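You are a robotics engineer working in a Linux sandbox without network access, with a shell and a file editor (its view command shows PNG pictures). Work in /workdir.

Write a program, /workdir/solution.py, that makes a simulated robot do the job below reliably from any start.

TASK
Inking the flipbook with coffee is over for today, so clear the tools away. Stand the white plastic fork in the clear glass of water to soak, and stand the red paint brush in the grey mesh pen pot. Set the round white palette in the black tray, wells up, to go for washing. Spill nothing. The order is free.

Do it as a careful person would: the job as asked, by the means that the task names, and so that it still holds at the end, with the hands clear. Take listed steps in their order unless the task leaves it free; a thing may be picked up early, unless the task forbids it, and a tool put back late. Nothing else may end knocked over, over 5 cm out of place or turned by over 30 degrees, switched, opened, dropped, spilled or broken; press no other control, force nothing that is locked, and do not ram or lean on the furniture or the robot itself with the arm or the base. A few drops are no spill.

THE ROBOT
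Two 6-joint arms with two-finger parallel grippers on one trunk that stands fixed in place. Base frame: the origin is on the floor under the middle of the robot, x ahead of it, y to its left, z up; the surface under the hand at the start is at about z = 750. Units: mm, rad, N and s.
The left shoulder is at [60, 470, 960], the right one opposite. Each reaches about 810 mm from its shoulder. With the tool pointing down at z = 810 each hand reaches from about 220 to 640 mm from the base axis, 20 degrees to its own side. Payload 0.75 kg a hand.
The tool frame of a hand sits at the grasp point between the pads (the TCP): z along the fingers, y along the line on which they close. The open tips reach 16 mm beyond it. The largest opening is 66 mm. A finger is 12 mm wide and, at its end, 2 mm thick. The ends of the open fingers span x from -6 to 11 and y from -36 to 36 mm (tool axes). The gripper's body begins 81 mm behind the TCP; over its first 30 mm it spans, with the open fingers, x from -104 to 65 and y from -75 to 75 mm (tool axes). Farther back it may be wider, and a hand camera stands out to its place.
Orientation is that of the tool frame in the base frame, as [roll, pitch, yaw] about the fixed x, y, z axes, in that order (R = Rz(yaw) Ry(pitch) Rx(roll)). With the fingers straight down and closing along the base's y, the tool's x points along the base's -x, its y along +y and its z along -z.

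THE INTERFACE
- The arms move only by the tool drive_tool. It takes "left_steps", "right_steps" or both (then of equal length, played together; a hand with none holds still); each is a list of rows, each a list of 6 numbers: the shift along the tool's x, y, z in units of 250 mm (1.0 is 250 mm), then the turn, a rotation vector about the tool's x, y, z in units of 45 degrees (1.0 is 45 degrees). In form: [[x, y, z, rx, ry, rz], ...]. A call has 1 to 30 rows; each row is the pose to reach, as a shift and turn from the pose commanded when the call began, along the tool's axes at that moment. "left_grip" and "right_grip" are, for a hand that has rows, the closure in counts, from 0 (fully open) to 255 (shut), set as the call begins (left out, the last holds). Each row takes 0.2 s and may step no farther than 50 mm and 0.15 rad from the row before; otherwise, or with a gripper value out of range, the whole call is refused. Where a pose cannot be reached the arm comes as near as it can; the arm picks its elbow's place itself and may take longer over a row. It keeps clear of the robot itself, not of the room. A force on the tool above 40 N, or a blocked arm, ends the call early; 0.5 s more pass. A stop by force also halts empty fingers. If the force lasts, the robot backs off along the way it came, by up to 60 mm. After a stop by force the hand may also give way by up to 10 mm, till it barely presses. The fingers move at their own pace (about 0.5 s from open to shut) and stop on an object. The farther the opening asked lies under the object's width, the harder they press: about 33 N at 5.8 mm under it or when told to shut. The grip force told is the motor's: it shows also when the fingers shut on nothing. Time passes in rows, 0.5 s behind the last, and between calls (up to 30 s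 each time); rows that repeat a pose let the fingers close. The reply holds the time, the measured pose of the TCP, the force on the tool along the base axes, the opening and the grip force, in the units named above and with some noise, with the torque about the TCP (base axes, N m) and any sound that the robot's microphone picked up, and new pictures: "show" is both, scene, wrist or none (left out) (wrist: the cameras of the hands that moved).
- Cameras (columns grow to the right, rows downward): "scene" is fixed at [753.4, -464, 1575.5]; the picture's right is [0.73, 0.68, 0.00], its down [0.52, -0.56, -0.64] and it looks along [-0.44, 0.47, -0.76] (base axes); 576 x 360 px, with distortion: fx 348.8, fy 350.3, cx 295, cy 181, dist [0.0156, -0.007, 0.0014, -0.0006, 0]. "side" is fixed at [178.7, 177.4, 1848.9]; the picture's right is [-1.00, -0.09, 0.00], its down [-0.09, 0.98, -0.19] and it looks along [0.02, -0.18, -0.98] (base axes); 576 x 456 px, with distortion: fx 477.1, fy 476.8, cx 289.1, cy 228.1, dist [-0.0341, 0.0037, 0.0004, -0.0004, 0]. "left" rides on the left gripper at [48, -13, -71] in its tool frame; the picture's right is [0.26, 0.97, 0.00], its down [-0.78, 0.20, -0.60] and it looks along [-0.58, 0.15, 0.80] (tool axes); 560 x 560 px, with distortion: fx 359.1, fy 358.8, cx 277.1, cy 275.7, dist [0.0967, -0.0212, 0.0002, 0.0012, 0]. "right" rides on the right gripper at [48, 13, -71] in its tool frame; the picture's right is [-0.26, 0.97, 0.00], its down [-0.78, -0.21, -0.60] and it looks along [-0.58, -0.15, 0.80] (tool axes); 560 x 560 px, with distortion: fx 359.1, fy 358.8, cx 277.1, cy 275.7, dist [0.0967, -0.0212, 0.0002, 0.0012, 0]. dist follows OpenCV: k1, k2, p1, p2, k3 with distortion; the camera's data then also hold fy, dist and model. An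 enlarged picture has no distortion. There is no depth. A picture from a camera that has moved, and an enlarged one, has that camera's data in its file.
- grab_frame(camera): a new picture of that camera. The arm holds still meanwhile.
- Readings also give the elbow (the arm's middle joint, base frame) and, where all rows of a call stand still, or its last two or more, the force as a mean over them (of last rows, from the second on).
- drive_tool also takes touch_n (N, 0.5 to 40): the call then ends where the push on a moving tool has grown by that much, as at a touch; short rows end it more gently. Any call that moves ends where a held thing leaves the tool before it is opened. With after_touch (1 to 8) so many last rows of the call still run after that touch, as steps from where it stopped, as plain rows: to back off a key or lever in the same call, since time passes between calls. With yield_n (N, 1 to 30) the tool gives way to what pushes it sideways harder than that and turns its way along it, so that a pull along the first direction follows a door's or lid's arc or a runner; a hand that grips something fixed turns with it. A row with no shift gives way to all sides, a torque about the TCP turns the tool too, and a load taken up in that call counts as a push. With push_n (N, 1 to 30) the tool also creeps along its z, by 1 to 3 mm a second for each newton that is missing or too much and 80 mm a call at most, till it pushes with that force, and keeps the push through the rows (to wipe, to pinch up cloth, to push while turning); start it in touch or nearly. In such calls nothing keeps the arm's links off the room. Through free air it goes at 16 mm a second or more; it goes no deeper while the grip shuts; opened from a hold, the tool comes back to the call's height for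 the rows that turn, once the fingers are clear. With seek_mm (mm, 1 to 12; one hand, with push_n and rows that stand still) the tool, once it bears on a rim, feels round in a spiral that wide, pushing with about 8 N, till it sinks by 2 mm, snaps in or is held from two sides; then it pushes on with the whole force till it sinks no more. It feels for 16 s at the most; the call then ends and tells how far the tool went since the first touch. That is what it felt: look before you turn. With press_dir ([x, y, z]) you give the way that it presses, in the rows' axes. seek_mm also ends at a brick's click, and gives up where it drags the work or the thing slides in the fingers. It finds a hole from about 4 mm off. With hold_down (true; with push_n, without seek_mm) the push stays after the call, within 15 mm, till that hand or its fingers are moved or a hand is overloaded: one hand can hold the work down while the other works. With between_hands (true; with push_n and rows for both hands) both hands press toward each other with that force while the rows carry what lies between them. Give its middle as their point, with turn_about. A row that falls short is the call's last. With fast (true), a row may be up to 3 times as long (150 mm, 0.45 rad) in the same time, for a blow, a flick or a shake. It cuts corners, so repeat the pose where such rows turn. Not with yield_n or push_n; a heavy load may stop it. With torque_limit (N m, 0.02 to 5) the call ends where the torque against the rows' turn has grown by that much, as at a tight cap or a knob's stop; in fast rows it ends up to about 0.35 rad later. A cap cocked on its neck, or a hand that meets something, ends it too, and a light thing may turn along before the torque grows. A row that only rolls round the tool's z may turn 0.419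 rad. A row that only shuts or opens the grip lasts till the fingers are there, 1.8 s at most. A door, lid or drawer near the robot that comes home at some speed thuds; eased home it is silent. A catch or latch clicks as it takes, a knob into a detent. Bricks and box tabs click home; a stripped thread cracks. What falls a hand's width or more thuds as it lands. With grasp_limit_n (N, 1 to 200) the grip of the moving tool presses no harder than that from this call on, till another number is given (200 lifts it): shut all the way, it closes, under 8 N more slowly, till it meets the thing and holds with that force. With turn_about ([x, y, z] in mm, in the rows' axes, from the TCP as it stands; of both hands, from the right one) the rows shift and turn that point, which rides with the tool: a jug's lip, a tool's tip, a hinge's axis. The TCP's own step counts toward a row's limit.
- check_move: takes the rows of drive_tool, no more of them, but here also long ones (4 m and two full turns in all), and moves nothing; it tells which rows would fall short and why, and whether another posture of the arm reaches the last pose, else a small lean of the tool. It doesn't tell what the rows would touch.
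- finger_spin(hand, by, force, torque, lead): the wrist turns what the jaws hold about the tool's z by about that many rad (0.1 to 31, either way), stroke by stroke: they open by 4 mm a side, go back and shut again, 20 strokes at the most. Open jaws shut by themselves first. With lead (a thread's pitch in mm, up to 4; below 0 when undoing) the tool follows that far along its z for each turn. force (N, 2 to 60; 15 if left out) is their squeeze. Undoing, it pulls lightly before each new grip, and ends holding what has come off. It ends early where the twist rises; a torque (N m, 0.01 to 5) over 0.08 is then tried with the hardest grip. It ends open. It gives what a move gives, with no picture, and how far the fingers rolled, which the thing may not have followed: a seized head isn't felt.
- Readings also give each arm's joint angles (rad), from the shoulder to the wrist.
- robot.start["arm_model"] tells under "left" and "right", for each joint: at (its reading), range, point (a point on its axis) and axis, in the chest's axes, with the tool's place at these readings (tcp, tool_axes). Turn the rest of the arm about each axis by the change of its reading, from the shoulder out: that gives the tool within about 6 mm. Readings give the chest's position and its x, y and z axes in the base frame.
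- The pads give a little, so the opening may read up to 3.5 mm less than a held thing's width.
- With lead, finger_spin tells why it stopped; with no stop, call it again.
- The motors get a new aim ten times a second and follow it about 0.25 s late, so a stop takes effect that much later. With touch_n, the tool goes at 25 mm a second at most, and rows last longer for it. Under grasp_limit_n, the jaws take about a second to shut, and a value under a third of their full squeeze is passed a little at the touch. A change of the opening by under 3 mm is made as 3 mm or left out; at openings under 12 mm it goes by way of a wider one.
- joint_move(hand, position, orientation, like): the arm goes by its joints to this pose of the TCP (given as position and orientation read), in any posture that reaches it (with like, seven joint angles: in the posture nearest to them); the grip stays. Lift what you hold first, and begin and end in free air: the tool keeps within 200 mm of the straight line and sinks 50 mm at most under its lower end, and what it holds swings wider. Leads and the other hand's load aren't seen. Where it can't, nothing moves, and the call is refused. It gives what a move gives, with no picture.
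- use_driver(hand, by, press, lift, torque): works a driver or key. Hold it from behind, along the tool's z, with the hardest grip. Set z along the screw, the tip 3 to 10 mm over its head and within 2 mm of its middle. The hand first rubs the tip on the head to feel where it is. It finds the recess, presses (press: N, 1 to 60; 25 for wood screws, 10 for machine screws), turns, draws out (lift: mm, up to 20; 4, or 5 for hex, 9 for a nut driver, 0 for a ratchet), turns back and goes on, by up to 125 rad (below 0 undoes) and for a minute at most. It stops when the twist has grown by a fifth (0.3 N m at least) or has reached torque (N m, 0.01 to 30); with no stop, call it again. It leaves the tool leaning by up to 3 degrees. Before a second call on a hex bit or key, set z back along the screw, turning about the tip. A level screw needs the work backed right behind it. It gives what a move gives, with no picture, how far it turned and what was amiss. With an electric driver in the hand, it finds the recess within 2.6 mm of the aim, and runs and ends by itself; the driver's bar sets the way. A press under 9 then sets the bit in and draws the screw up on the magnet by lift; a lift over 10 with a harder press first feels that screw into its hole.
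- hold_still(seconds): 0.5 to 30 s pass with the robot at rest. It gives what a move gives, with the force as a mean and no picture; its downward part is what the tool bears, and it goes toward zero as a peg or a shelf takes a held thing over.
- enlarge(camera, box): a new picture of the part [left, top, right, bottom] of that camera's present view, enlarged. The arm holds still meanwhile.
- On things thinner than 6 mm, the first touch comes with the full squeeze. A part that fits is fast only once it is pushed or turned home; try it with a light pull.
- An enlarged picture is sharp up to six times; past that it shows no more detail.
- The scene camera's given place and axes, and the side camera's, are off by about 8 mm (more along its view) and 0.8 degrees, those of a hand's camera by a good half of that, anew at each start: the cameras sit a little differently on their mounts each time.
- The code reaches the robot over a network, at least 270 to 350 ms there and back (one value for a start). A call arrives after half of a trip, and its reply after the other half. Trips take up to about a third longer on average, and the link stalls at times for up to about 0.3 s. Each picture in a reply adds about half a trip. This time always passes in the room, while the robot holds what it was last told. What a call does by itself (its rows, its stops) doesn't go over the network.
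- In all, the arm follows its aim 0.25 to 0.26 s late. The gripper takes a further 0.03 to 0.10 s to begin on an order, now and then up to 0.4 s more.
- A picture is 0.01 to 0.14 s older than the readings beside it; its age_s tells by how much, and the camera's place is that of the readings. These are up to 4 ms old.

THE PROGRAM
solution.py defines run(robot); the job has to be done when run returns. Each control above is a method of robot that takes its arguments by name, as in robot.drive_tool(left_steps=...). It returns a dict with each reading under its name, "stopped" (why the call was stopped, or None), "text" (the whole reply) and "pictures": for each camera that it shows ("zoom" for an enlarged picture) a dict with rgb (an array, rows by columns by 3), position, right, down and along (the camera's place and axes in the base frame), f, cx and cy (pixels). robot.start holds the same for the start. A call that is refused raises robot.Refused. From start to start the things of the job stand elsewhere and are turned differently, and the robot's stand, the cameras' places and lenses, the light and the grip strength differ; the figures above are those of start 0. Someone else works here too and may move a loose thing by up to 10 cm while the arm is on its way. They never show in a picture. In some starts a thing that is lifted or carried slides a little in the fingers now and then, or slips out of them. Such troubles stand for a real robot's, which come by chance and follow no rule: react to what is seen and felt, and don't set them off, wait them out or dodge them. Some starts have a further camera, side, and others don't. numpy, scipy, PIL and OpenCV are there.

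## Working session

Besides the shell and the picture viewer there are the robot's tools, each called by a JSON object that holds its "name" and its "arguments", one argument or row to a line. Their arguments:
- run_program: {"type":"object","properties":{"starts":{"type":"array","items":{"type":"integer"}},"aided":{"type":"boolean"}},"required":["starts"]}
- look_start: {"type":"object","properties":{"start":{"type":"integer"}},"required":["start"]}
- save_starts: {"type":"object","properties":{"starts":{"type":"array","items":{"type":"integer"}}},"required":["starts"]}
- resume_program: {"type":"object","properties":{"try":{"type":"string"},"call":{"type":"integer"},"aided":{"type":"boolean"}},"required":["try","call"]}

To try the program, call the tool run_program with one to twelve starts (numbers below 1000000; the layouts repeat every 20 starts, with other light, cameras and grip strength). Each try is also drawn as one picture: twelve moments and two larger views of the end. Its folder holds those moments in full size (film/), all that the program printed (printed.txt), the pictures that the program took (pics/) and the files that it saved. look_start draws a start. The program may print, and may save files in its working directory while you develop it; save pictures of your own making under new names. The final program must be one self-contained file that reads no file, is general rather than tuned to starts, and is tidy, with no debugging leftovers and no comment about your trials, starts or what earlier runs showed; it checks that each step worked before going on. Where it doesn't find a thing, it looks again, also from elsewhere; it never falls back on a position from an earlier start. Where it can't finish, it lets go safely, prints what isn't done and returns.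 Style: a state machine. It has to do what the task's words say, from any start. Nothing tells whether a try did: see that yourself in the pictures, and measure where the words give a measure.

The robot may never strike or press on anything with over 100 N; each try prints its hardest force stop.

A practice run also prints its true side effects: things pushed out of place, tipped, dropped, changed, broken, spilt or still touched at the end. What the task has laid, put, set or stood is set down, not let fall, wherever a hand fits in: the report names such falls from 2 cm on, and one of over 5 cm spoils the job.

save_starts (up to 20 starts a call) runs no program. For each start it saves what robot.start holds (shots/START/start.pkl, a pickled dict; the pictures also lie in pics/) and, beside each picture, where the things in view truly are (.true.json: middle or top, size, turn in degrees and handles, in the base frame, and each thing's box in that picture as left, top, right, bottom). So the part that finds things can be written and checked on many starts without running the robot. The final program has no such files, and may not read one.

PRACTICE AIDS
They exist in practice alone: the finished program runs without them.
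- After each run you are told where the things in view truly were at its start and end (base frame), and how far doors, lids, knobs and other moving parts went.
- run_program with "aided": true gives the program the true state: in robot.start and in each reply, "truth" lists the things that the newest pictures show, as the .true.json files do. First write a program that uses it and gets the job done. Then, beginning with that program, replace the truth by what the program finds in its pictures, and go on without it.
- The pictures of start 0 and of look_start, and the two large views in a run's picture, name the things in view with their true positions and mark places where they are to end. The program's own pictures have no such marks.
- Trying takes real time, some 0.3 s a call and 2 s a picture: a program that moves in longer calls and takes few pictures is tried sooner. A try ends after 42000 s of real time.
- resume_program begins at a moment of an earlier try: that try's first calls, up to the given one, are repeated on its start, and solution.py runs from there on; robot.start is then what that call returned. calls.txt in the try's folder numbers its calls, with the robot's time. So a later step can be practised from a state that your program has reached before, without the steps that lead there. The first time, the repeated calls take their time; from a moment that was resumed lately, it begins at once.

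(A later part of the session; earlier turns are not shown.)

View /workdir/dev/g.png

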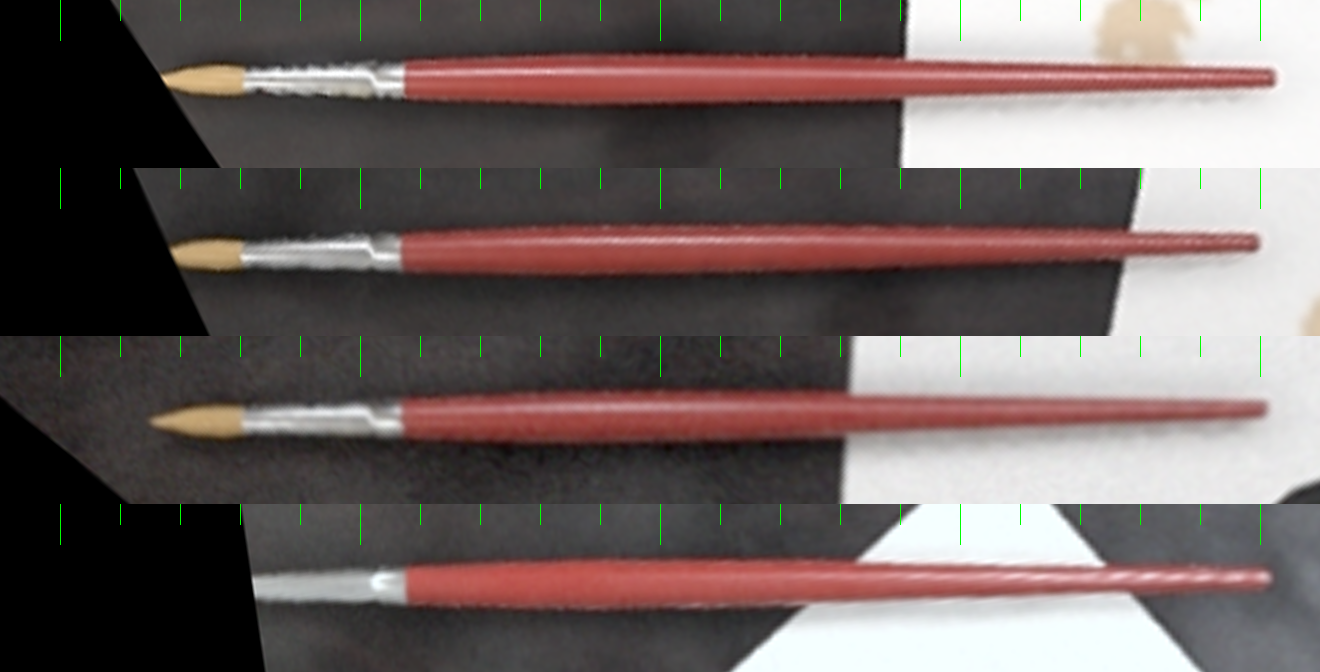

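```bash
cd /workdir && wc -l src/*.py && cat src/10_arm.py src/15_hand.py
```

```text
  225 src/10_arm.py
   34 src/15_hand.py
  347 src/20_vision.py
  295 src/30_plan.py
  201 src/40_eyes.py
  351 src/50_job.py
 1453 total
from collections import namedtuple
from copy import copy

import cv2
import numpy as np
from scipy.optimize import least_squares
from scipy.spatial.transform import Rotation

TABLE = 750.0
UP = np.array([0.0, 0.0, 1.0])
SIDES = ("left", "right")
WIDE_OPEN = 66.0
EMPTY = 1.2


class Trouble(Exception):
    """A step did not go as planned."""


# ---------------------------------------------------------------- geometry

def turn(vector):
    """Rotation matrix (or matrices) of a rotation vector."""
    vector = np.asarray(vector, float)
    return Rotation.from_rotvec(vector.reshape(-1, 3)).as_matrix().reshape(vector.shape + (3,))


def about(axis, angle):
    """Rotation about base axis 0, 1 or 2; the angle may be an array."""
    return turn(np.multiply.outer(angle, np.eye(3)[axis]))


def turn_vector(matrix):
    return Rotation.from_matrix(matrix).as_rotvec()


def heading(angle):
    return np.stack([np.cos(angle), np.sin(angle), np.zeros_like(angle)], -1)


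def unit(vector):
    return vector / np.linalg.norm(vector, axis=-1, keepdims=True)


def hand_axes(yaw, pitch=0.0, roll=0.0):
    """Tool axes with the camera facing `yaw` and the fingers swung from the vertical toward it by `pitch`."""
    return about(2, yaw) @ about(1, -pitch) @ about(0, roll) @ np.diag([-1.0, 1.0, -1.0])


# ---------------------------------------------------------------- the arms

class Kinematics:
    """Closed-form kinematics of one arm, sized from the robot's own model."""

    FLANGE = np.array([[0.0, 0.0, 1.0], [0.0, 1.0, 0.0], [-1.0, 0.0, 0.0]])
    REACH = 580.0

    def __init__(self, start, side):
        model = start["arm_model"][side]
        points = np.array(model["point"])
        upper = points[3] - points[1]
        self.sign = 1.0 if side == "right" else -1.0
        self.shoulder = points[1] + start["chest position"]
        self.upper = np.linalg.norm(upper)
        self.fore = np.linalg.norm(points[5] - points[3])
        self.hand = np.linalg.norm(model["tcp"] - points[5])
        self.crook = np.arctan2(upper @ heading(self.sign * model["at"][0]), upper[2]) - model["at"][1]
        self.low, self.high = np.delete(model["range"], 2, 0).T + [[0.15], [-0.15]]
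        self.low[3:5], self.high[3] = (-2.2, 0.3), 2.2
        self.offsets = np.zeros(6)

    def corrected(self, offsets, shift):
        """The same arm with its joints off their readings and its shoulder off its place by so much."""
        other = copy(self)
        other.offsets, other.shoulder = offsets, self.shoulder + shift
        return other

    def links(self, q):
        """Elbow, wrist, TCP and tool axes for joint angles q."""
        q = np.moveaxis(q + self.offsets, -1, 0)
        waist = about(2, self.sign * q[0])
        elbow = self.shoulder + self.upper * (waist @ about(1, q[1] + self.crook))[..., 2]
        forearm = waist @ about(1, q[1] + q[2] - np.pi / 2)
        wrist = elbow + self.fore * forearm[..., 0]
        axes = forearm @ about(0, self.sign * q[3]) @ about(1, q[4]) @ about(0, self.sign * q[5]) @ self.FLANGE
        return elbow, wrist, wrist + self.hand * axes[..., 2], axes

    def pose(self, q):
        return self.links(q)[2:]

    def solve(self, place, axes):
        """Joint angles for a pose (or poses), and by how many rad they keep inside their limits."""
        wrist = place - self.hand * axes[..., 2] - self.shoulder
        axes = np.broadcast_to(axes, wrist.shape + (3,))
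        span = np.linalg.norm(wrist, axis=-1)
        a, b, c = self.upper, self.fore, np.clip(span, 100.0, self.upper + self.fore - 1.0)
        waist = np.arctan2(wrist[..., 1], wrist[..., 0])
        shoulder = (np.arctan2(np.hypot(wrist[..., 0], wrist[..., 1]), wrist[..., 2])
                    - np.arccos((a * a + c * c - b * b) / (2 * a * c)) - self.crook)
        elbow = np.arccos((c * c - a * a - b * b) / (2 * a * b)) + self.crook
        forearm = about(2, waist) @ about(1, shoulder + elbow - np.pi / 2)
        m = np.swapaxes(forearm, -1, -2) @ axes @ self.FLANGE.T
        q = np.stack([self.sign * waist, shoulder, elbow,
                      self.sign * np.arctan2(m[..., 1, 0], -m[..., 2, 0]),
                      np.arccos(np.clip(m[..., 0, 0], -1, 1)),
                      self.sign * np.arctan2(m[..., 0, 1], m[..., 0, 2])], -1) - self.offsets
        room = np.minimum(q - self.low, self.high - q).min(-1)
        return q, np.minimum(room, (self.REACH - span) / 100.0)


class Arm:
    """One arm: `model` is what its readings go by, `kin` what it truly does. It leads each joint by its friction and sag."""

    FRICTION = np.array([0.002, 0.018, 0.007, 0.003, 0.003, 0.003])
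    FOREARM = np.array([[0, 0, -35], [25, 0, -20], [-25, 0, -20], [0, 25, -20], [0, -25, -20]])

    def __init__(self, robot, side):
        self.robot, self.side = robot, side
        self.model = self.kin = Kinematics(robot.start, side)
        self.sag = np.zeros(6)
        self.way = np.zeros(6)
        self.load = ()
        self.read(robot.start)
        self.aim = self.read_pose

    def read(self, reply):
        self.read_pose = (np.array(reply[self.side + "_position"], float),
                          Rotation.from_euler("xyz", reply[self.side + "_orientation"]).as_matrix())
        self.q = self.model.solve(*self.read_pose)[0]
        self.width = reply[self.side + "_width"]

    @property
    def place(self):
        return self.kin.pose(self.q)[0]

    @property
    def axes(self):
        return self.kin.pose(self.q)[1]

    def solve(self, place, axes):
        return self.kin.solve(place, axes)

    def within_reach(self, place, axes):
        """The place, drawn toward the shoulder as far as the arm's length demands."""
        wrist = place - self.kin.hand * axes[..., 2] - self.kin.shoulder
        most = np.sqrt(np.maximum(self.kin.REACH ** 2 - wrist[..., 2:] ** 2, 0))
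        return place - wrist * [1, 1, 0] * np.maximum(1 - most / np.linalg.norm(wrist[..., :2], axis=-1, keepdims=True), 0)

    @property
    def outline(self):
        return self.hand(self.width, *self.load)

    def hand(self, opening, *load):
        """Points on the hand and on its load, in the tool frame."""
        return np.vstack(hand_parts(self.side, opening) + load)

    def body(self, q, points):
        """These tool-frame points and the forearm's underside in the base frame, for joint angles q."""
        elbow, wrist = self.kin.links(q)[:2]
        forearm = np.linspace(wrist, elbow, 9, axis=-2)
        return np.concatenate([carried(points, *self.kin.pose(q))] + [forearm + side for side in self.FOREARM], -2)

    def send(self, poses, **options):
        """Command these poses, one a row."""
        for first in range(0, len(poses), 30):
            part = poses[first:first + 30]
            place, axes = self.aim
            rows = [np.r_[axes.T @ (p - place) / 250.0, turn_vector(axes.T @ r) / (np.pi / 4)].tolist()
                    for p, r in part]
            reply = self.robot.drive_tool(**{self.side + "_steps": rows}, **options)
            self.read(reply)
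            self.aim = part[-1]
            if reply["stopped"]:
                self.aim, self.way = self.read_pose, np.zeros(6)
                raise Trouble(f"the {self.side} arm stopped: {reply['stopped']}")

    def follow(self, path, free=True):
        """Go through these joint angles. In free air the lag that is left tells the sag."""
        poses, last = [], self.q
        for q in path:
            self.way, last = np.where(np.abs(q - last) > 3e-4, np.sign(q - last), self.way), q
            poses += self.rows_to(poses[-1] if poses else self.aim, self.model.pose(q + self.sag + self.way * self.FRICTION))
        self.send(poses + poses[-1:])
        if free:
            self.sag = np.clip(self.sag + path[-1] - self.q, -0.04, 0.04)

    @staticmethod
    def rows_to(start, end, step=45.0, swing=0.14):
        """Poses along the straight way from start to end, no farther apart than step and swing."""
        shift, spin = end[0] - start[0], turn_vector(end[1] @ start[1].T)
        count = int(max(np.linalg.norm(shift) / step, np.linalg.norm(spin) / swing)) + 1
        return [(start[0] + shift * k / count, turn(spin * k / count) @ start[1]) for k in range(1, count + 1)]

    def glide(self, place, axes=None, step=15.0, free=True):
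        """Go along a straight line."""
        poses = self.rows_to((self.place, self.axes), (place, self.axes if axes is None else axes), step, 0.08)
        self.follow([self.solve(*pose)[0] for pose in poses], free)

    def settle(self, place, axes, step=15.0):
        """Go along a straight line and trim what is left of the error."""
        for _ in range(3):
            self.glide(place, axes, step)
            if np.linalg.norm(self.place - place) < 2.0:
                return

    def swing(self, path, pace=0.11):
        """Go along a path of joint angles, easing in and out."""
        steps = np.abs(np.diff(path, axis=0))
        way = np.r_[0, np.maximum(np.linalg.norm(steps, axis=1), 2 * np.linalg.norm(steps[:, :3], axis=1)).cumsum()]
        if way[-1] > 0.02:
            stations = way[-1] * (1 - np.cos(np.linspace(0, np.pi, int(1.4 * way[-1] / pace) + 3)[1:])) / 2
            self.follow(np.column_stack([np.interp(stations, way, joint) for joint in path.T]))

    def touch_down(self, place, axes, above=10.0, below=14.0):
        """Feel for a surface that should stop the TCP at this place. Returns how much higher it does, or None."""
        self.settle(place + above * UP, axes, 6.0)
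        for height in np.arange(above - 6.0, -below - 1.0, -3.0):
            self.glide(place + height * UP, axes, free=False)
            rise = self.place[2] - place[2]
            if rise > height + 4.0:
                return rise
        return None

    def grip(self, opening):
        self.send([self.aim] * 4, **{self.side + "_grip": int(round(255 * (1 - opening / WIDE_OPEN)))})


def loft(*sections, step=14.0):
    """Points on the edges of a body that runs through rectangular sections (z, x from, x to, y from, y to)."""
    points = []
    for a, b in zip(sections, sections[1:]):
        for z, x0, x1, y0, y1 in np.linspace(a, b, int(abs(b[0] - a[0]) / step) + 2):
            xs, ys = (np.linspace(p, q, int(abs(q - p) / step) + 2) for p, q in ((x0, x1), (y0, y1)))
            points += [(x, y, z) for x in xs for y in ys if x in xs[[0, -1]] or y in ys[[0, -1]]]
    return np.array(points)


FINGER = loft((16, -1, 10, 0, 2), (-20, -13, 17, 3, 16), (-40, -24, 25, 5, 27), (-72, -20, 22, 7, 27))
FINGER_OUTLINE = np.array([(-12.5, 2.8, -20.0), (-1.0, 0.0, 16.0), (9.0, 0.2, 16.0), (16.7, 14.9, -20.0)])
CAMERA = loft((-70, 43, 60, 4, 25), (-82, 41, 66, 2, 27), (-94, 25, 62, 4, 25), step=26)
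PALM = (loft((-78, -21, 21, -75, 75), (-108, -23, 23, -75, 75), step=19),
        loft((-100, -106, -72, -22, 22), (-145, -108, -30, -22, 22), step=26),
        loft((-106, -40, 35, -35, 35), (-230, -40, 35, -35, 35), step=40))


def hand_parts(side, opening):
    """The two fingers and the other parts of a hand, as points in its tool frame."""
    finger = FINGER + [0, opening / 2, 0]
    return (finger, finger * [1, -1, 1], CAMERA * [1, 1 if side == "right" else -1, 1]) + PALM


def carried(points, place, axes):
    """Tool-frame points in the base frame, for one pose or many."""
    return points @ np.swapaxes(axes, -1, -2) + place[..., None, :]


def tip_depth(pitch):
    """How far the fingertips reach below the TCP."""
    return 16 * np.cos(pitch) + 10 * max(np.sin(pitch), 0.0)
```

```bash
cd /workdir && cat src/20_vision.py
```

```text
# ---------------------------------------------------------------- pictures

class View:
    """A pinhole picture with its camera's pose, and the part of it that shows the room."""

    def __init__(self, rgb, seen, lens, position, axes):
        self.rgb, self.seen, self.lens, self.position, self.axes = rgb, seen, lens, position, axes

    @staticmethod
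    def camera(picture):
        lens = np.array([[picture["f"], 0, picture["cx"]], [0, picture.get("fy", picture["f"]), picture["cy"]], [0, 0, 1]])
        axes = Rotation.from_matrix(np.array([picture[k] for k in ("right", "down", "along")]).T).as_matrix()
        return lens, np.array(picture["position"], float), axes

    @staticmethod
    def balanced(rgb):
        """The colours with the whitest things made neutral."""
        clear = rgb[rgb.max(-1) < 250]
        white = np.median(clear[clear.min(-1) >= np.percentile(clear.min(-1), 98)], axis=0) + 1
        return rgb * np.clip(white.mean() / white, 0.9, 1.1)

    @classmethod
    def of(cls, picture):
        lens, position, axes = cls.camera(picture)
        bend = np.array(picture.get("dist", np.zeros(5)), float)
        rgb = cv2.undistort(picture["rgb"].astype(np.float32), lens, bend)
        seen = cv2.undistort(np.ones(rgb.shape[:2], np.float32), lens, bend) > 0.99
        return cls(cls.balanced(rgb), seen.astype(np.uint8), lens, position, axes)

    @classmethod
    def joined(cls, tiles):
        """One view blended from enlarged tiles of the same camera."""
        focal = max(tile["f"] for tile in tiles)
        corners = np.array([(np.array(corner) - [tile["cx"], tile["cy"]]) * focal / tile["f"]
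                            for tile in tiles for corner in ((0, 0), tile["rgb"].shape[1::-1])])
        lens = np.array([[focal, 0, -corners[:, 0].min()], [0, focal, -corners[:, 1].min()], [0, 0, 1]])
        size, total = np.ptp(corners, axis=0).astype(int).tolist(), 0.0
        for tile in tiles:
            own, position, axes = cls.camera(tile)
            share = np.outer(*(np.bartlett(count) for count in tile["rgb"].shape[:2]))[..., None]
            layers = np.dstack([tile["rgb"] * share, share]).astype(np.float32)
            total = total + cv2.warpPerspective(layers, lens @ np.linalg.inv(own), size)
        share = total[..., 3:]
        rgb = cls.balanced(total[..., :3] / np.maximum(share, 1e-9))
        return cls(rgb, (share[..., 0] > 0).astype(np.uint8), lens, position, axes)

    def moved(self, shift=0.0, spin=np.eye(3)):
        """The same picture with the camera turned about the origin, then shifted."""
        return View(self.rgb, self.seen.copy(), self.lens, spin @ self.position + shift, spin @ self.axes)

    def pixels(self, points):
        local = (points - self.position) @ self.axes @ self.lens.T
        return local[..., :2] / np.maximum(local[..., 2:], 1.0)

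    def ground(self, pixels, height):
        """Where the rays through these pixels come down to a height."""
        rays = np.insert(pixels, 2, 1.0, axis=-1) @ np.linalg.inv(self.lens).T @ self.axes.T
        return self.position + rays * ((height - self.position[2]) / rays[..., 2])[..., None]

    def sample(self, layer, points):
        """A layer of this picture at the pixels of these points; not a number where they are hidden."""
        spots = np.clip(np.rint(self.pixels(points)), -1, self.seen.shape[::-1]).astype(int) + 1
        return np.pad(np.where(self.seen, layer, np.nan), 1, constant_values=np.nan)[spots[..., 1], spots[..., 0]]

    def hide(self, points, margin):
        """Mask what lies behind the hull of these points."""
        points = np.vstack([points + margin * way for way in np.vstack([np.eye(3), -np.eye(3)])])
        cv2.fillConvexPoly(self.seen, cv2.convexHull(np.clip(self.pixels(points), -1e4, 1e4).astype(np.int32)), 0)

    def plan(self, height, corner, size):
        """The level plane at a height as seen from here, a pixel a millimetre: colours, and where they count."""
        origin = np.append(corner, height) - self.position
        warp = self.lens @ self.axes.T @ np.column_stack([[1, 0, 0], [0, 1, 0], origin])
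        blur = 0.4 * self.lens[0, 0] / np.linalg.norm(origin + np.append(size, 0) / 2)
        rgb = cv2.GaussianBlur(self.rgb, (0, 0), blur) if blur > 0.5 else self.rgb
        rgb, seen = (cv2.warpPerspective(layer, warp, size.tolist(), flags=cv2.INTER_LINEAR | cv2.WARP_INVERSE_MAP)
                     for layer in (rgb, self.seen))
        x, y = np.arange(size[0]), np.arange(size[1])[:, None]
        steep = np.hypot(x + origin[0], y + origin[1]) < -2.6 * origin[2]
        seen[~steep | (warp[2, 0] * x + warp[2, 1] * y + warp[2, 2] < 1.0)] = 0
        return rgb, cv2.erode(seen, np.ones((7, 7), np.uint8))


def slope(layer, blur):
    layer = cv2.GaussianBlur(layer, (0, 0), blur)
    return cv2.Sobel(layer, -1, 1, 0, scale=0.125) + 1j * cv2.Sobel(layer, -1, 0, 1, scale=0.125)


def smooth(field, blur):
    return cv2.GaussianBlur(field.real, (0, 0), blur) + 1j * cv2.GaussianBlur(field.imag, (0, 0), blur)


def edges(rgb):
    """The way in which it gets lighter, nearly of length one at any clear edge."""
    field = slope(np.log(rgb.mean(-1) + 12), 1.2)
    return field / (np.abs(field) + 0.025)


def lines(rgb):
    """The doubled direction across thin lines and edges of either sign."""
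    field = slope(np.log(rgb.mean(-1) + 12), 0.6)
    return smooth(field ** 2 / (np.abs(field) ** 2 + 0.02 ** 2), 1.0)


def bands(rgb):
    """Lines, spread by a few millimetres."""
    field = smooth(lines(rgb), 2.5)
    return field / np.hypot(np.abs(field), 0.25)


def reds(rgb):
    return np.clip(4.0 * (rgb[..., 0] - rgb[..., 1]) / (rgb.sum(-1) + 40) - 0.15, 0, 1)


def whites(rgb):
    return np.log(rgb.min(-1) + 12)


def creams(rgb):
    warmth = (rgb[..., 0] - rgb[..., 2]) / (rgb.sum(-1) + 40)
    return np.clip((0.034 - np.abs(warmth - 0.047)) / 0.015, 0, 1) * np.clip((rgb[..., 1] - 50) / 40, 0, 1)


TURNS = {edges: 1, lines: 2, bands: 2, reds: 0, creams: 0}


def ring(weight, radius, count=48):
    """Probes on a circle, facing inward."""
    way = np.exp(2j * np.pi * np.arange(count) / count)
    return weight, radius * way, -way


def chain(weight, *corners, step=4.0):
    """Probes along a chain of corners, facing to its right."""
    spots, ways = [], []
    for a, b in zip(corners, corners[1:]):
        count = int(abs(b - a) / step) + 1
        spots += [a + (b - a) * (k + 0.5) / count for k in range(count)]
        ways += [-1j * (b - a) / abs(b - a)] * count
    return weight, np.array(spots), np.array(ways)


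def flanks(weight, *corners, step=4.0):
    """Probes along a chain of corners and along its mirror image in the x axis, facing inward."""
    _, spots, ways = chain(weight, *corners, step=step)
    return weight, np.r_[spots, spots.conj()], np.r_[ways, ways.conj()]


class Layer:
    """Probes in one level plane: what a cue should read at spots (x + iy) around a thing's middle."""

    def __init__(self, cue, height, *parts):
        self.cue, self.height = cue, TABLE + height
        self.spots = np.concatenate([spots for _, spots, _ in parts])
        self.wants = np.concatenate([weight * ways ** TURNS[cue] / len(ways) for weight, _, ways in parts])

    def turned(self, yaw):
        spin = np.exp(1j * np.asarray(yaw))[..., None]
        return self.spots * spin, self.wants * spin ** TURNS[self.cue]


Sight = namedtuple("Sight", "match share x y yaw")


class Shape:
    """How a thing looks from above; `least` is the match that counts as seeing it."""

    def __init__(self, *layers, least, yaws=1, cell=3):
        self.layers, self.least, self.cell = layers, least, cell
        self.yaws = np.arange(yaws) * 2 * np.pi / yaws
        self.radius = cell * int(max(np.abs(layer.spots).max() for layer in layers) / cell + 6)

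    def search(self, view, low, high, tries=3, yaw=None):
        """The best matches with the middle between two corners, and near a yaw if given, each with its share in view."""
        yaws = self.yaws if yaw is None else self.yaws[np.cos(self.yaws - yaw) > 0.96]
        corner = np.floor(low) - self.radius
        size = self.cell * ((high - low) // self.cell + 1).astype(int) + 2 * self.radius
        plans = {height: view.plan(height, corner, size) for height in {layer.height for layer in self.layers}}
        if not any(seen.any() for _, seen in plans.values()):
            return []
        masks = [plans[layer.height][1] for layer in self.layers]
        fields = [(layer.cue(plans[layer.height][0]) * mask).astype(np.complex64) for layer, mask in zip(self.layers, masks)]
        scores = sum(self.sweep(layer, field, yaws) for layer, field in zip(self.layers, fields))
        found = []
        for _ in range(tries):
            turned, row, column = np.unravel_index(scores.argmax(), scores.shape)
            alike = np.cos(yaws - yaws[turned]) > 0.5
            scores[alike, max(row - 4, 0):row + 5, max(column - 4, 0):column + 5] = -1.0
            spot = self.cell * (column + 1j * row) + (self.radius + self.cell // 2) * (1 + 1j)
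            match, share, spot, yaw = self.refine(fields, masks, spot, yaws[turned])
            found.append(Sight(match, share, spot.real + corner[0], spot.imag + corner[1], yaw))
        return sorted(found, reverse=True)

    def fit(self, view, spot, reach, rises=(0.0,), yaw=None):
        """The best match near a spot, if the thing may lie above the table by any of these rises."""
        sights = [(self.worth(sight) - 0.0003 * rise ** 2, sight) for rise in rises
                  for sight in self.search(view.moved(-rise * UP), spot - reach, spot + reach, 1, yaw)]
        return max(sights)[1] if sights else None

    def worth(self, sight):
        return sight.match - self.least * sight.share

    def clear(self, sight, share=0.7):
        """Whether a match counts, if at least this share of the thing has to be in view."""
        return sight.match > self.least * max(sight.share, share)

    def sweep(self, layer, field, yaws):
        """A layer's match in each cell and at each yaw."""
        shrink = 1 / self.cell
        coarse = cv2.resize(np.dstack([field.real, field.imag]), None, fx=shrink, fy=shrink, interpolation=cv2.INTER_AREA)
        half, scores = self.radius // self.cell, []
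        for spots, wants in zip(*layer.turned(yaws)):
            kernel = np.zeros((2 * half + 1, 2 * half + 1), np.complex64)
            np.add.at(kernel, self.index(spots * shrink + half * (1 + 1j)), wants)
            scores.append(cv2.matchTemplate(coarse, np.dstack([kernel.real, kernel.imag]), cv2.TM_CCORR))
        return np.array(scores)

    def refine(self, fields, masks, spot, yaw):
        """The best match within a few millimetres and a step of yaw."""
        steps = np.arange(-self.cell - 2, self.cell + 3)
        middles = (spot + steps + 1j * steps[:, None]).reshape(-1, 1, 1)
        yaws = yaw + (np.linspace(-1.25, 1.25, 11) * self.yaws[1] if len(self.yaws) > 1 else np.zeros(1))
        match = shown = whole = 0.0
        for layer, field, mask in zip(self.layers, fields, masks):
            spots, wants = layer.turned(yaws)
            at = self.index(middles + spots)
            match = match + (field[at] * wants.conj()).real.sum(-1)
            shown = shown + (mask[at] * np.abs(wants)).sum(-1)
            whole += np.abs(layer.wants).sum()
        best = np.unravel_index(match.argmax(), match.shape)
        return match[best], shown[best] / whole, middles[best[0], 0, 0], yaws[best[1]]

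    @staticmethod
    def index(spots):
        return np.rint(spots.imag).astype(int), np.rint(spots.real).astype(int)


class AnyShape(Shape):
    """A thing that looks like one of several shapes."""

    def __init__(self, *shapes, least):
        self.shapes, self.least = shapes, least

    def search(self, *where):
        return sorted((sight for shape in self.shapes for sight in shape.search(*where)), reverse=True)


def fork_shape(roll=0.0, slant=0.0):
    """The fork, rolled about its length and with its tines raised by a slant."""
    along, half, arch = np.array([(-76, 0, 2), (-75, 3, 2), (-72, 5.5, 2), (-66, 6.5, 3), (-40, 5.6, 6), (-15, 4.5, 9), (5, 3.6, 9),
                                  (16, 3.8, 7), (24, 8, 5), (32, 10.8, 3), (45, 11, 2), (58, 10, 4), (70, 9, 8)]).T
    along, section = np.r_[along[::-1], along[1:]], np.r_[-half[::-1], half[1:]] + 1j * (np.r_[arch[::-1], arch[1:]] - 5.5)
    section = section * np.exp(1j * roll) + 1j * slant * along
    corners = (along + 1j * section.real)[::1 if np.cos(roll) > 0 else -1]
    heights = (section.imag - section.imag.min())[::1 if np.cos(roll) > 0 else -1]
    levels, whole = (heights[1:] + heights[:-1]) // 10, np.abs(np.diff(corners)).sum()
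    return Shape(*(Layer(edges, 5 * level + 3, *(chain(abs(b - a) / whole, a, b) for a, b in zip(
        corners[:-1][levels == level], corners[1:][levels == level]))) for level in set(levels)), least=0.72, yaws=90)


SHAPES = {
    "palette": Shape(Layer(edges, 10, ring(0.75, 79.3, 96)), Layer(lines, 10, ring(0.25, 39)), least=0.52),
    "pot": Shape(Layer(lines, 96, ring(0.2, 39.5)), Layer(edges, 96, ring(-0.25, 37), ring(0.25, 41.5)),
                 Layer(edges, 10, ring(0.3, 42)), least=0.52),
    "jug": Shape(Layer(creams, 20, ring(0.2, 26)), Layer(edges, 20, ring(0.25, 30)),
                 Layer(creams, 60, ring(0.15, 20), flanks(0.15, 30, 56), ring(-0.3, 72)),
                 Layer(creams, 79, ring(0.1, 21)), Layer(lines, 79, ring(0.15, 22)), least=0.5, yaws=24),
    "glass": Shape(Layer(lines, 91, ring(0.6, 39.5, 80)), Layer(edges, 47, ring(0.25, 34.3)),
                   Layer(lines, 6, ring(0.15, 35)), least=0.4),
    "tray": Shape(Layer(bands, 65, flanks(0.55, -166 + 126j, 171 + 126j, 171), flanks(0.1, -171 + 100j, -171 + 124j),
                        flanks(-0.03, -215 + 126j, -180 + 126j), flanks(-0.03, 180 + 126j, 215 + 126j),
                        flanks(-0.04, 171 + 135j, 171 + 170j)),
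                  Layer(bands, 5, flanks(0.1, -169, -169 + 95j), flanks(0.25, -150 - 109j, 150 + 109j)),
                  least=0.55, yaws=120, cell=5),
    "fork": fork_shape(),
    "brush": Shape(Layer(reds, 3, flanks(0.6, -30, 86), flanks(-0.6, -42 + 8j, 80 + 8j), flanks(-0.1, 95, 110),
                         flanks(0.2, -42, -30, step=1.5), flanks(-0.3, -56, -43, step=1.5)),
                   Layer(lines, 3, flanks(0.2, -88 + 2j, -44 + 2.5j)), least=0.55, yaws=120),
}
FALLEN_FORK = AnyShape(fork_shape(), fork_shape(np.pi, 0.07), fork_shape(2.2), fork_shape(-2.2), least=0.62)


def fit_mount(view, opening):
    """How far a hand's camera truly sits from its given place, by the dark fingers before something light.

    The view is in the tool frame. Returns the shift and the match of the fingers' outline.
    """
    corners = FINGER_OUTLINE + [0, opening / 2, 0]
    chain = np.vstack([np.linspace(a, b, count + 2)[1:-1] for a, b, count in zip(corners, corners[1:], (14, 6, 14))])
    ways = np.repeat(unit(np.diff(corners, axis=0)), (14, 6, 14), axis=0)
    points, ways = np.vstack([chain, chain * [1, -1, 1]]), np.vstack([ways, ways * [-1, 1, -1]])
    outward = unit(view.pixels(points + ways) - view.pixels(points)) @ [-1j, 1]
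    shift, field = np.zeros(3), edges(view.rgb) * cv2.erode(view.seen, np.ones((9, 9), np.uint8))
    for blur, step, count in ((2.5, 1.0, 13), (0.8, 0.25, 6)):
        shifts = shift + step * (np.array(list(np.ndindex(*[2 * count + 1] * 3))) - count)
        found = np.nan_to_num(view.sample(smooth(field, blur), points - shifts[:, None]))
        matches = (found * outward.conj()).real.mean(1)
        shift = shifts[matches.argmax()]
    return shift, matches.max()


def palette_outline(view, middle):
    """Pixels on the palette's outline, found along spokes from its rough middle."""
    corner = np.floor(middle) - 110
    rgb, seen = view.plan(TABLE + 10, corner, np.array([220, 220]))
    radii, ways = np.arange(64, 97, 0.25), ring(1, 1, 120)[1]
    spots = complex(*(middle - corner)) + ways[:, None] * radii
    maps = spots.real.astype(np.float32), spots.imag.astype(np.float32)
    light = cv2.remap(cv2.GaussianBlur(rgb.mean(-1), (0, 0), 0.7), *maps, cv2.INTER_LINEAR)
    drop = np.log(light[:, :-12] + 60) - np.log(light[:, 12:] + 60)
    edge = (light[:, 4:-8] - light[:, 8:-4]) * (drop > 0.8 * drop.max(1, keepdims=True))
    clear = (drop.max(1) > 0.5) & cv2.remap(seen, *maps, cv2.INTER_NEAREST).all(1)
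    spots = (spots[np.arange(len(spots)), edge.argmax(1) + 6] + complex(*corner))[clear]
    return view.pixels(np.column_stack([spots.real, spots.imag, np.full(len(spots), TABLE + 10)]))


def corrected(model, view, errors):
    """An arm's model and a view in its tool frame, set right by the errors of joints, shoulder and camera, in spreads."""
    joints, shoulder, spin, shift = np.split(errors, [6, 9, 12])
    return (model.corrected(joints * np.radians([0.35, 0.3, 0.35, 2.0, 2.0, 2.0]), shoulder * 3.5),
            view.moved(shift * 0.6, turn(spin * np.radians(0.35))))


def fit_errors(sights, middle):
    """The errors of both arms, from sights (arm, joint angles, view in the tool frame, outline) of the palette.

    Returns the errors, the palette's middle and the worst misfit of a sight, in spreads.
    """
    def misfits(x):
        parts = [x[2:]]
        for (arm, q, view, outline), own in zip(sights, x[32:].reshape(-1, 3)):
            kin, view = corrected(arm.model, view, x[2:32].reshape(2, -1)[SIDES.index(arm.side)])
            place, axes = kin.pose(q)
            view = view.moved(place + 0.5 * own, axes)
            spokes = view.ground(outline, TABLE + 12)[:, :2] - x[:2]
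            slant = (x[:2] - view.position[:2]) / (view.position[2] - TABLE)
            error = np.linalg.norm(spokes, axis=1) - 78.95 - 1.5 * np.abs(unit(spokes) @ slant)
            parts.append(np.arcsinh(error / 0.5) * 0.6)
        return np.concatenate(parts)

    x = least_squares(misfits, np.r_[middle, np.zeros(30 + 3 * len(sights))], x_scale="jac").x
    return x[2:32].reshape(2, -1), x[:2], np.abs(x[32:]).max()


STREAKS = {"fork": (whites, 0.4, 12.0, 50.0, 148.0), "brush": (reds, 0.3, 8.0, 30.0, 130.0)}
```

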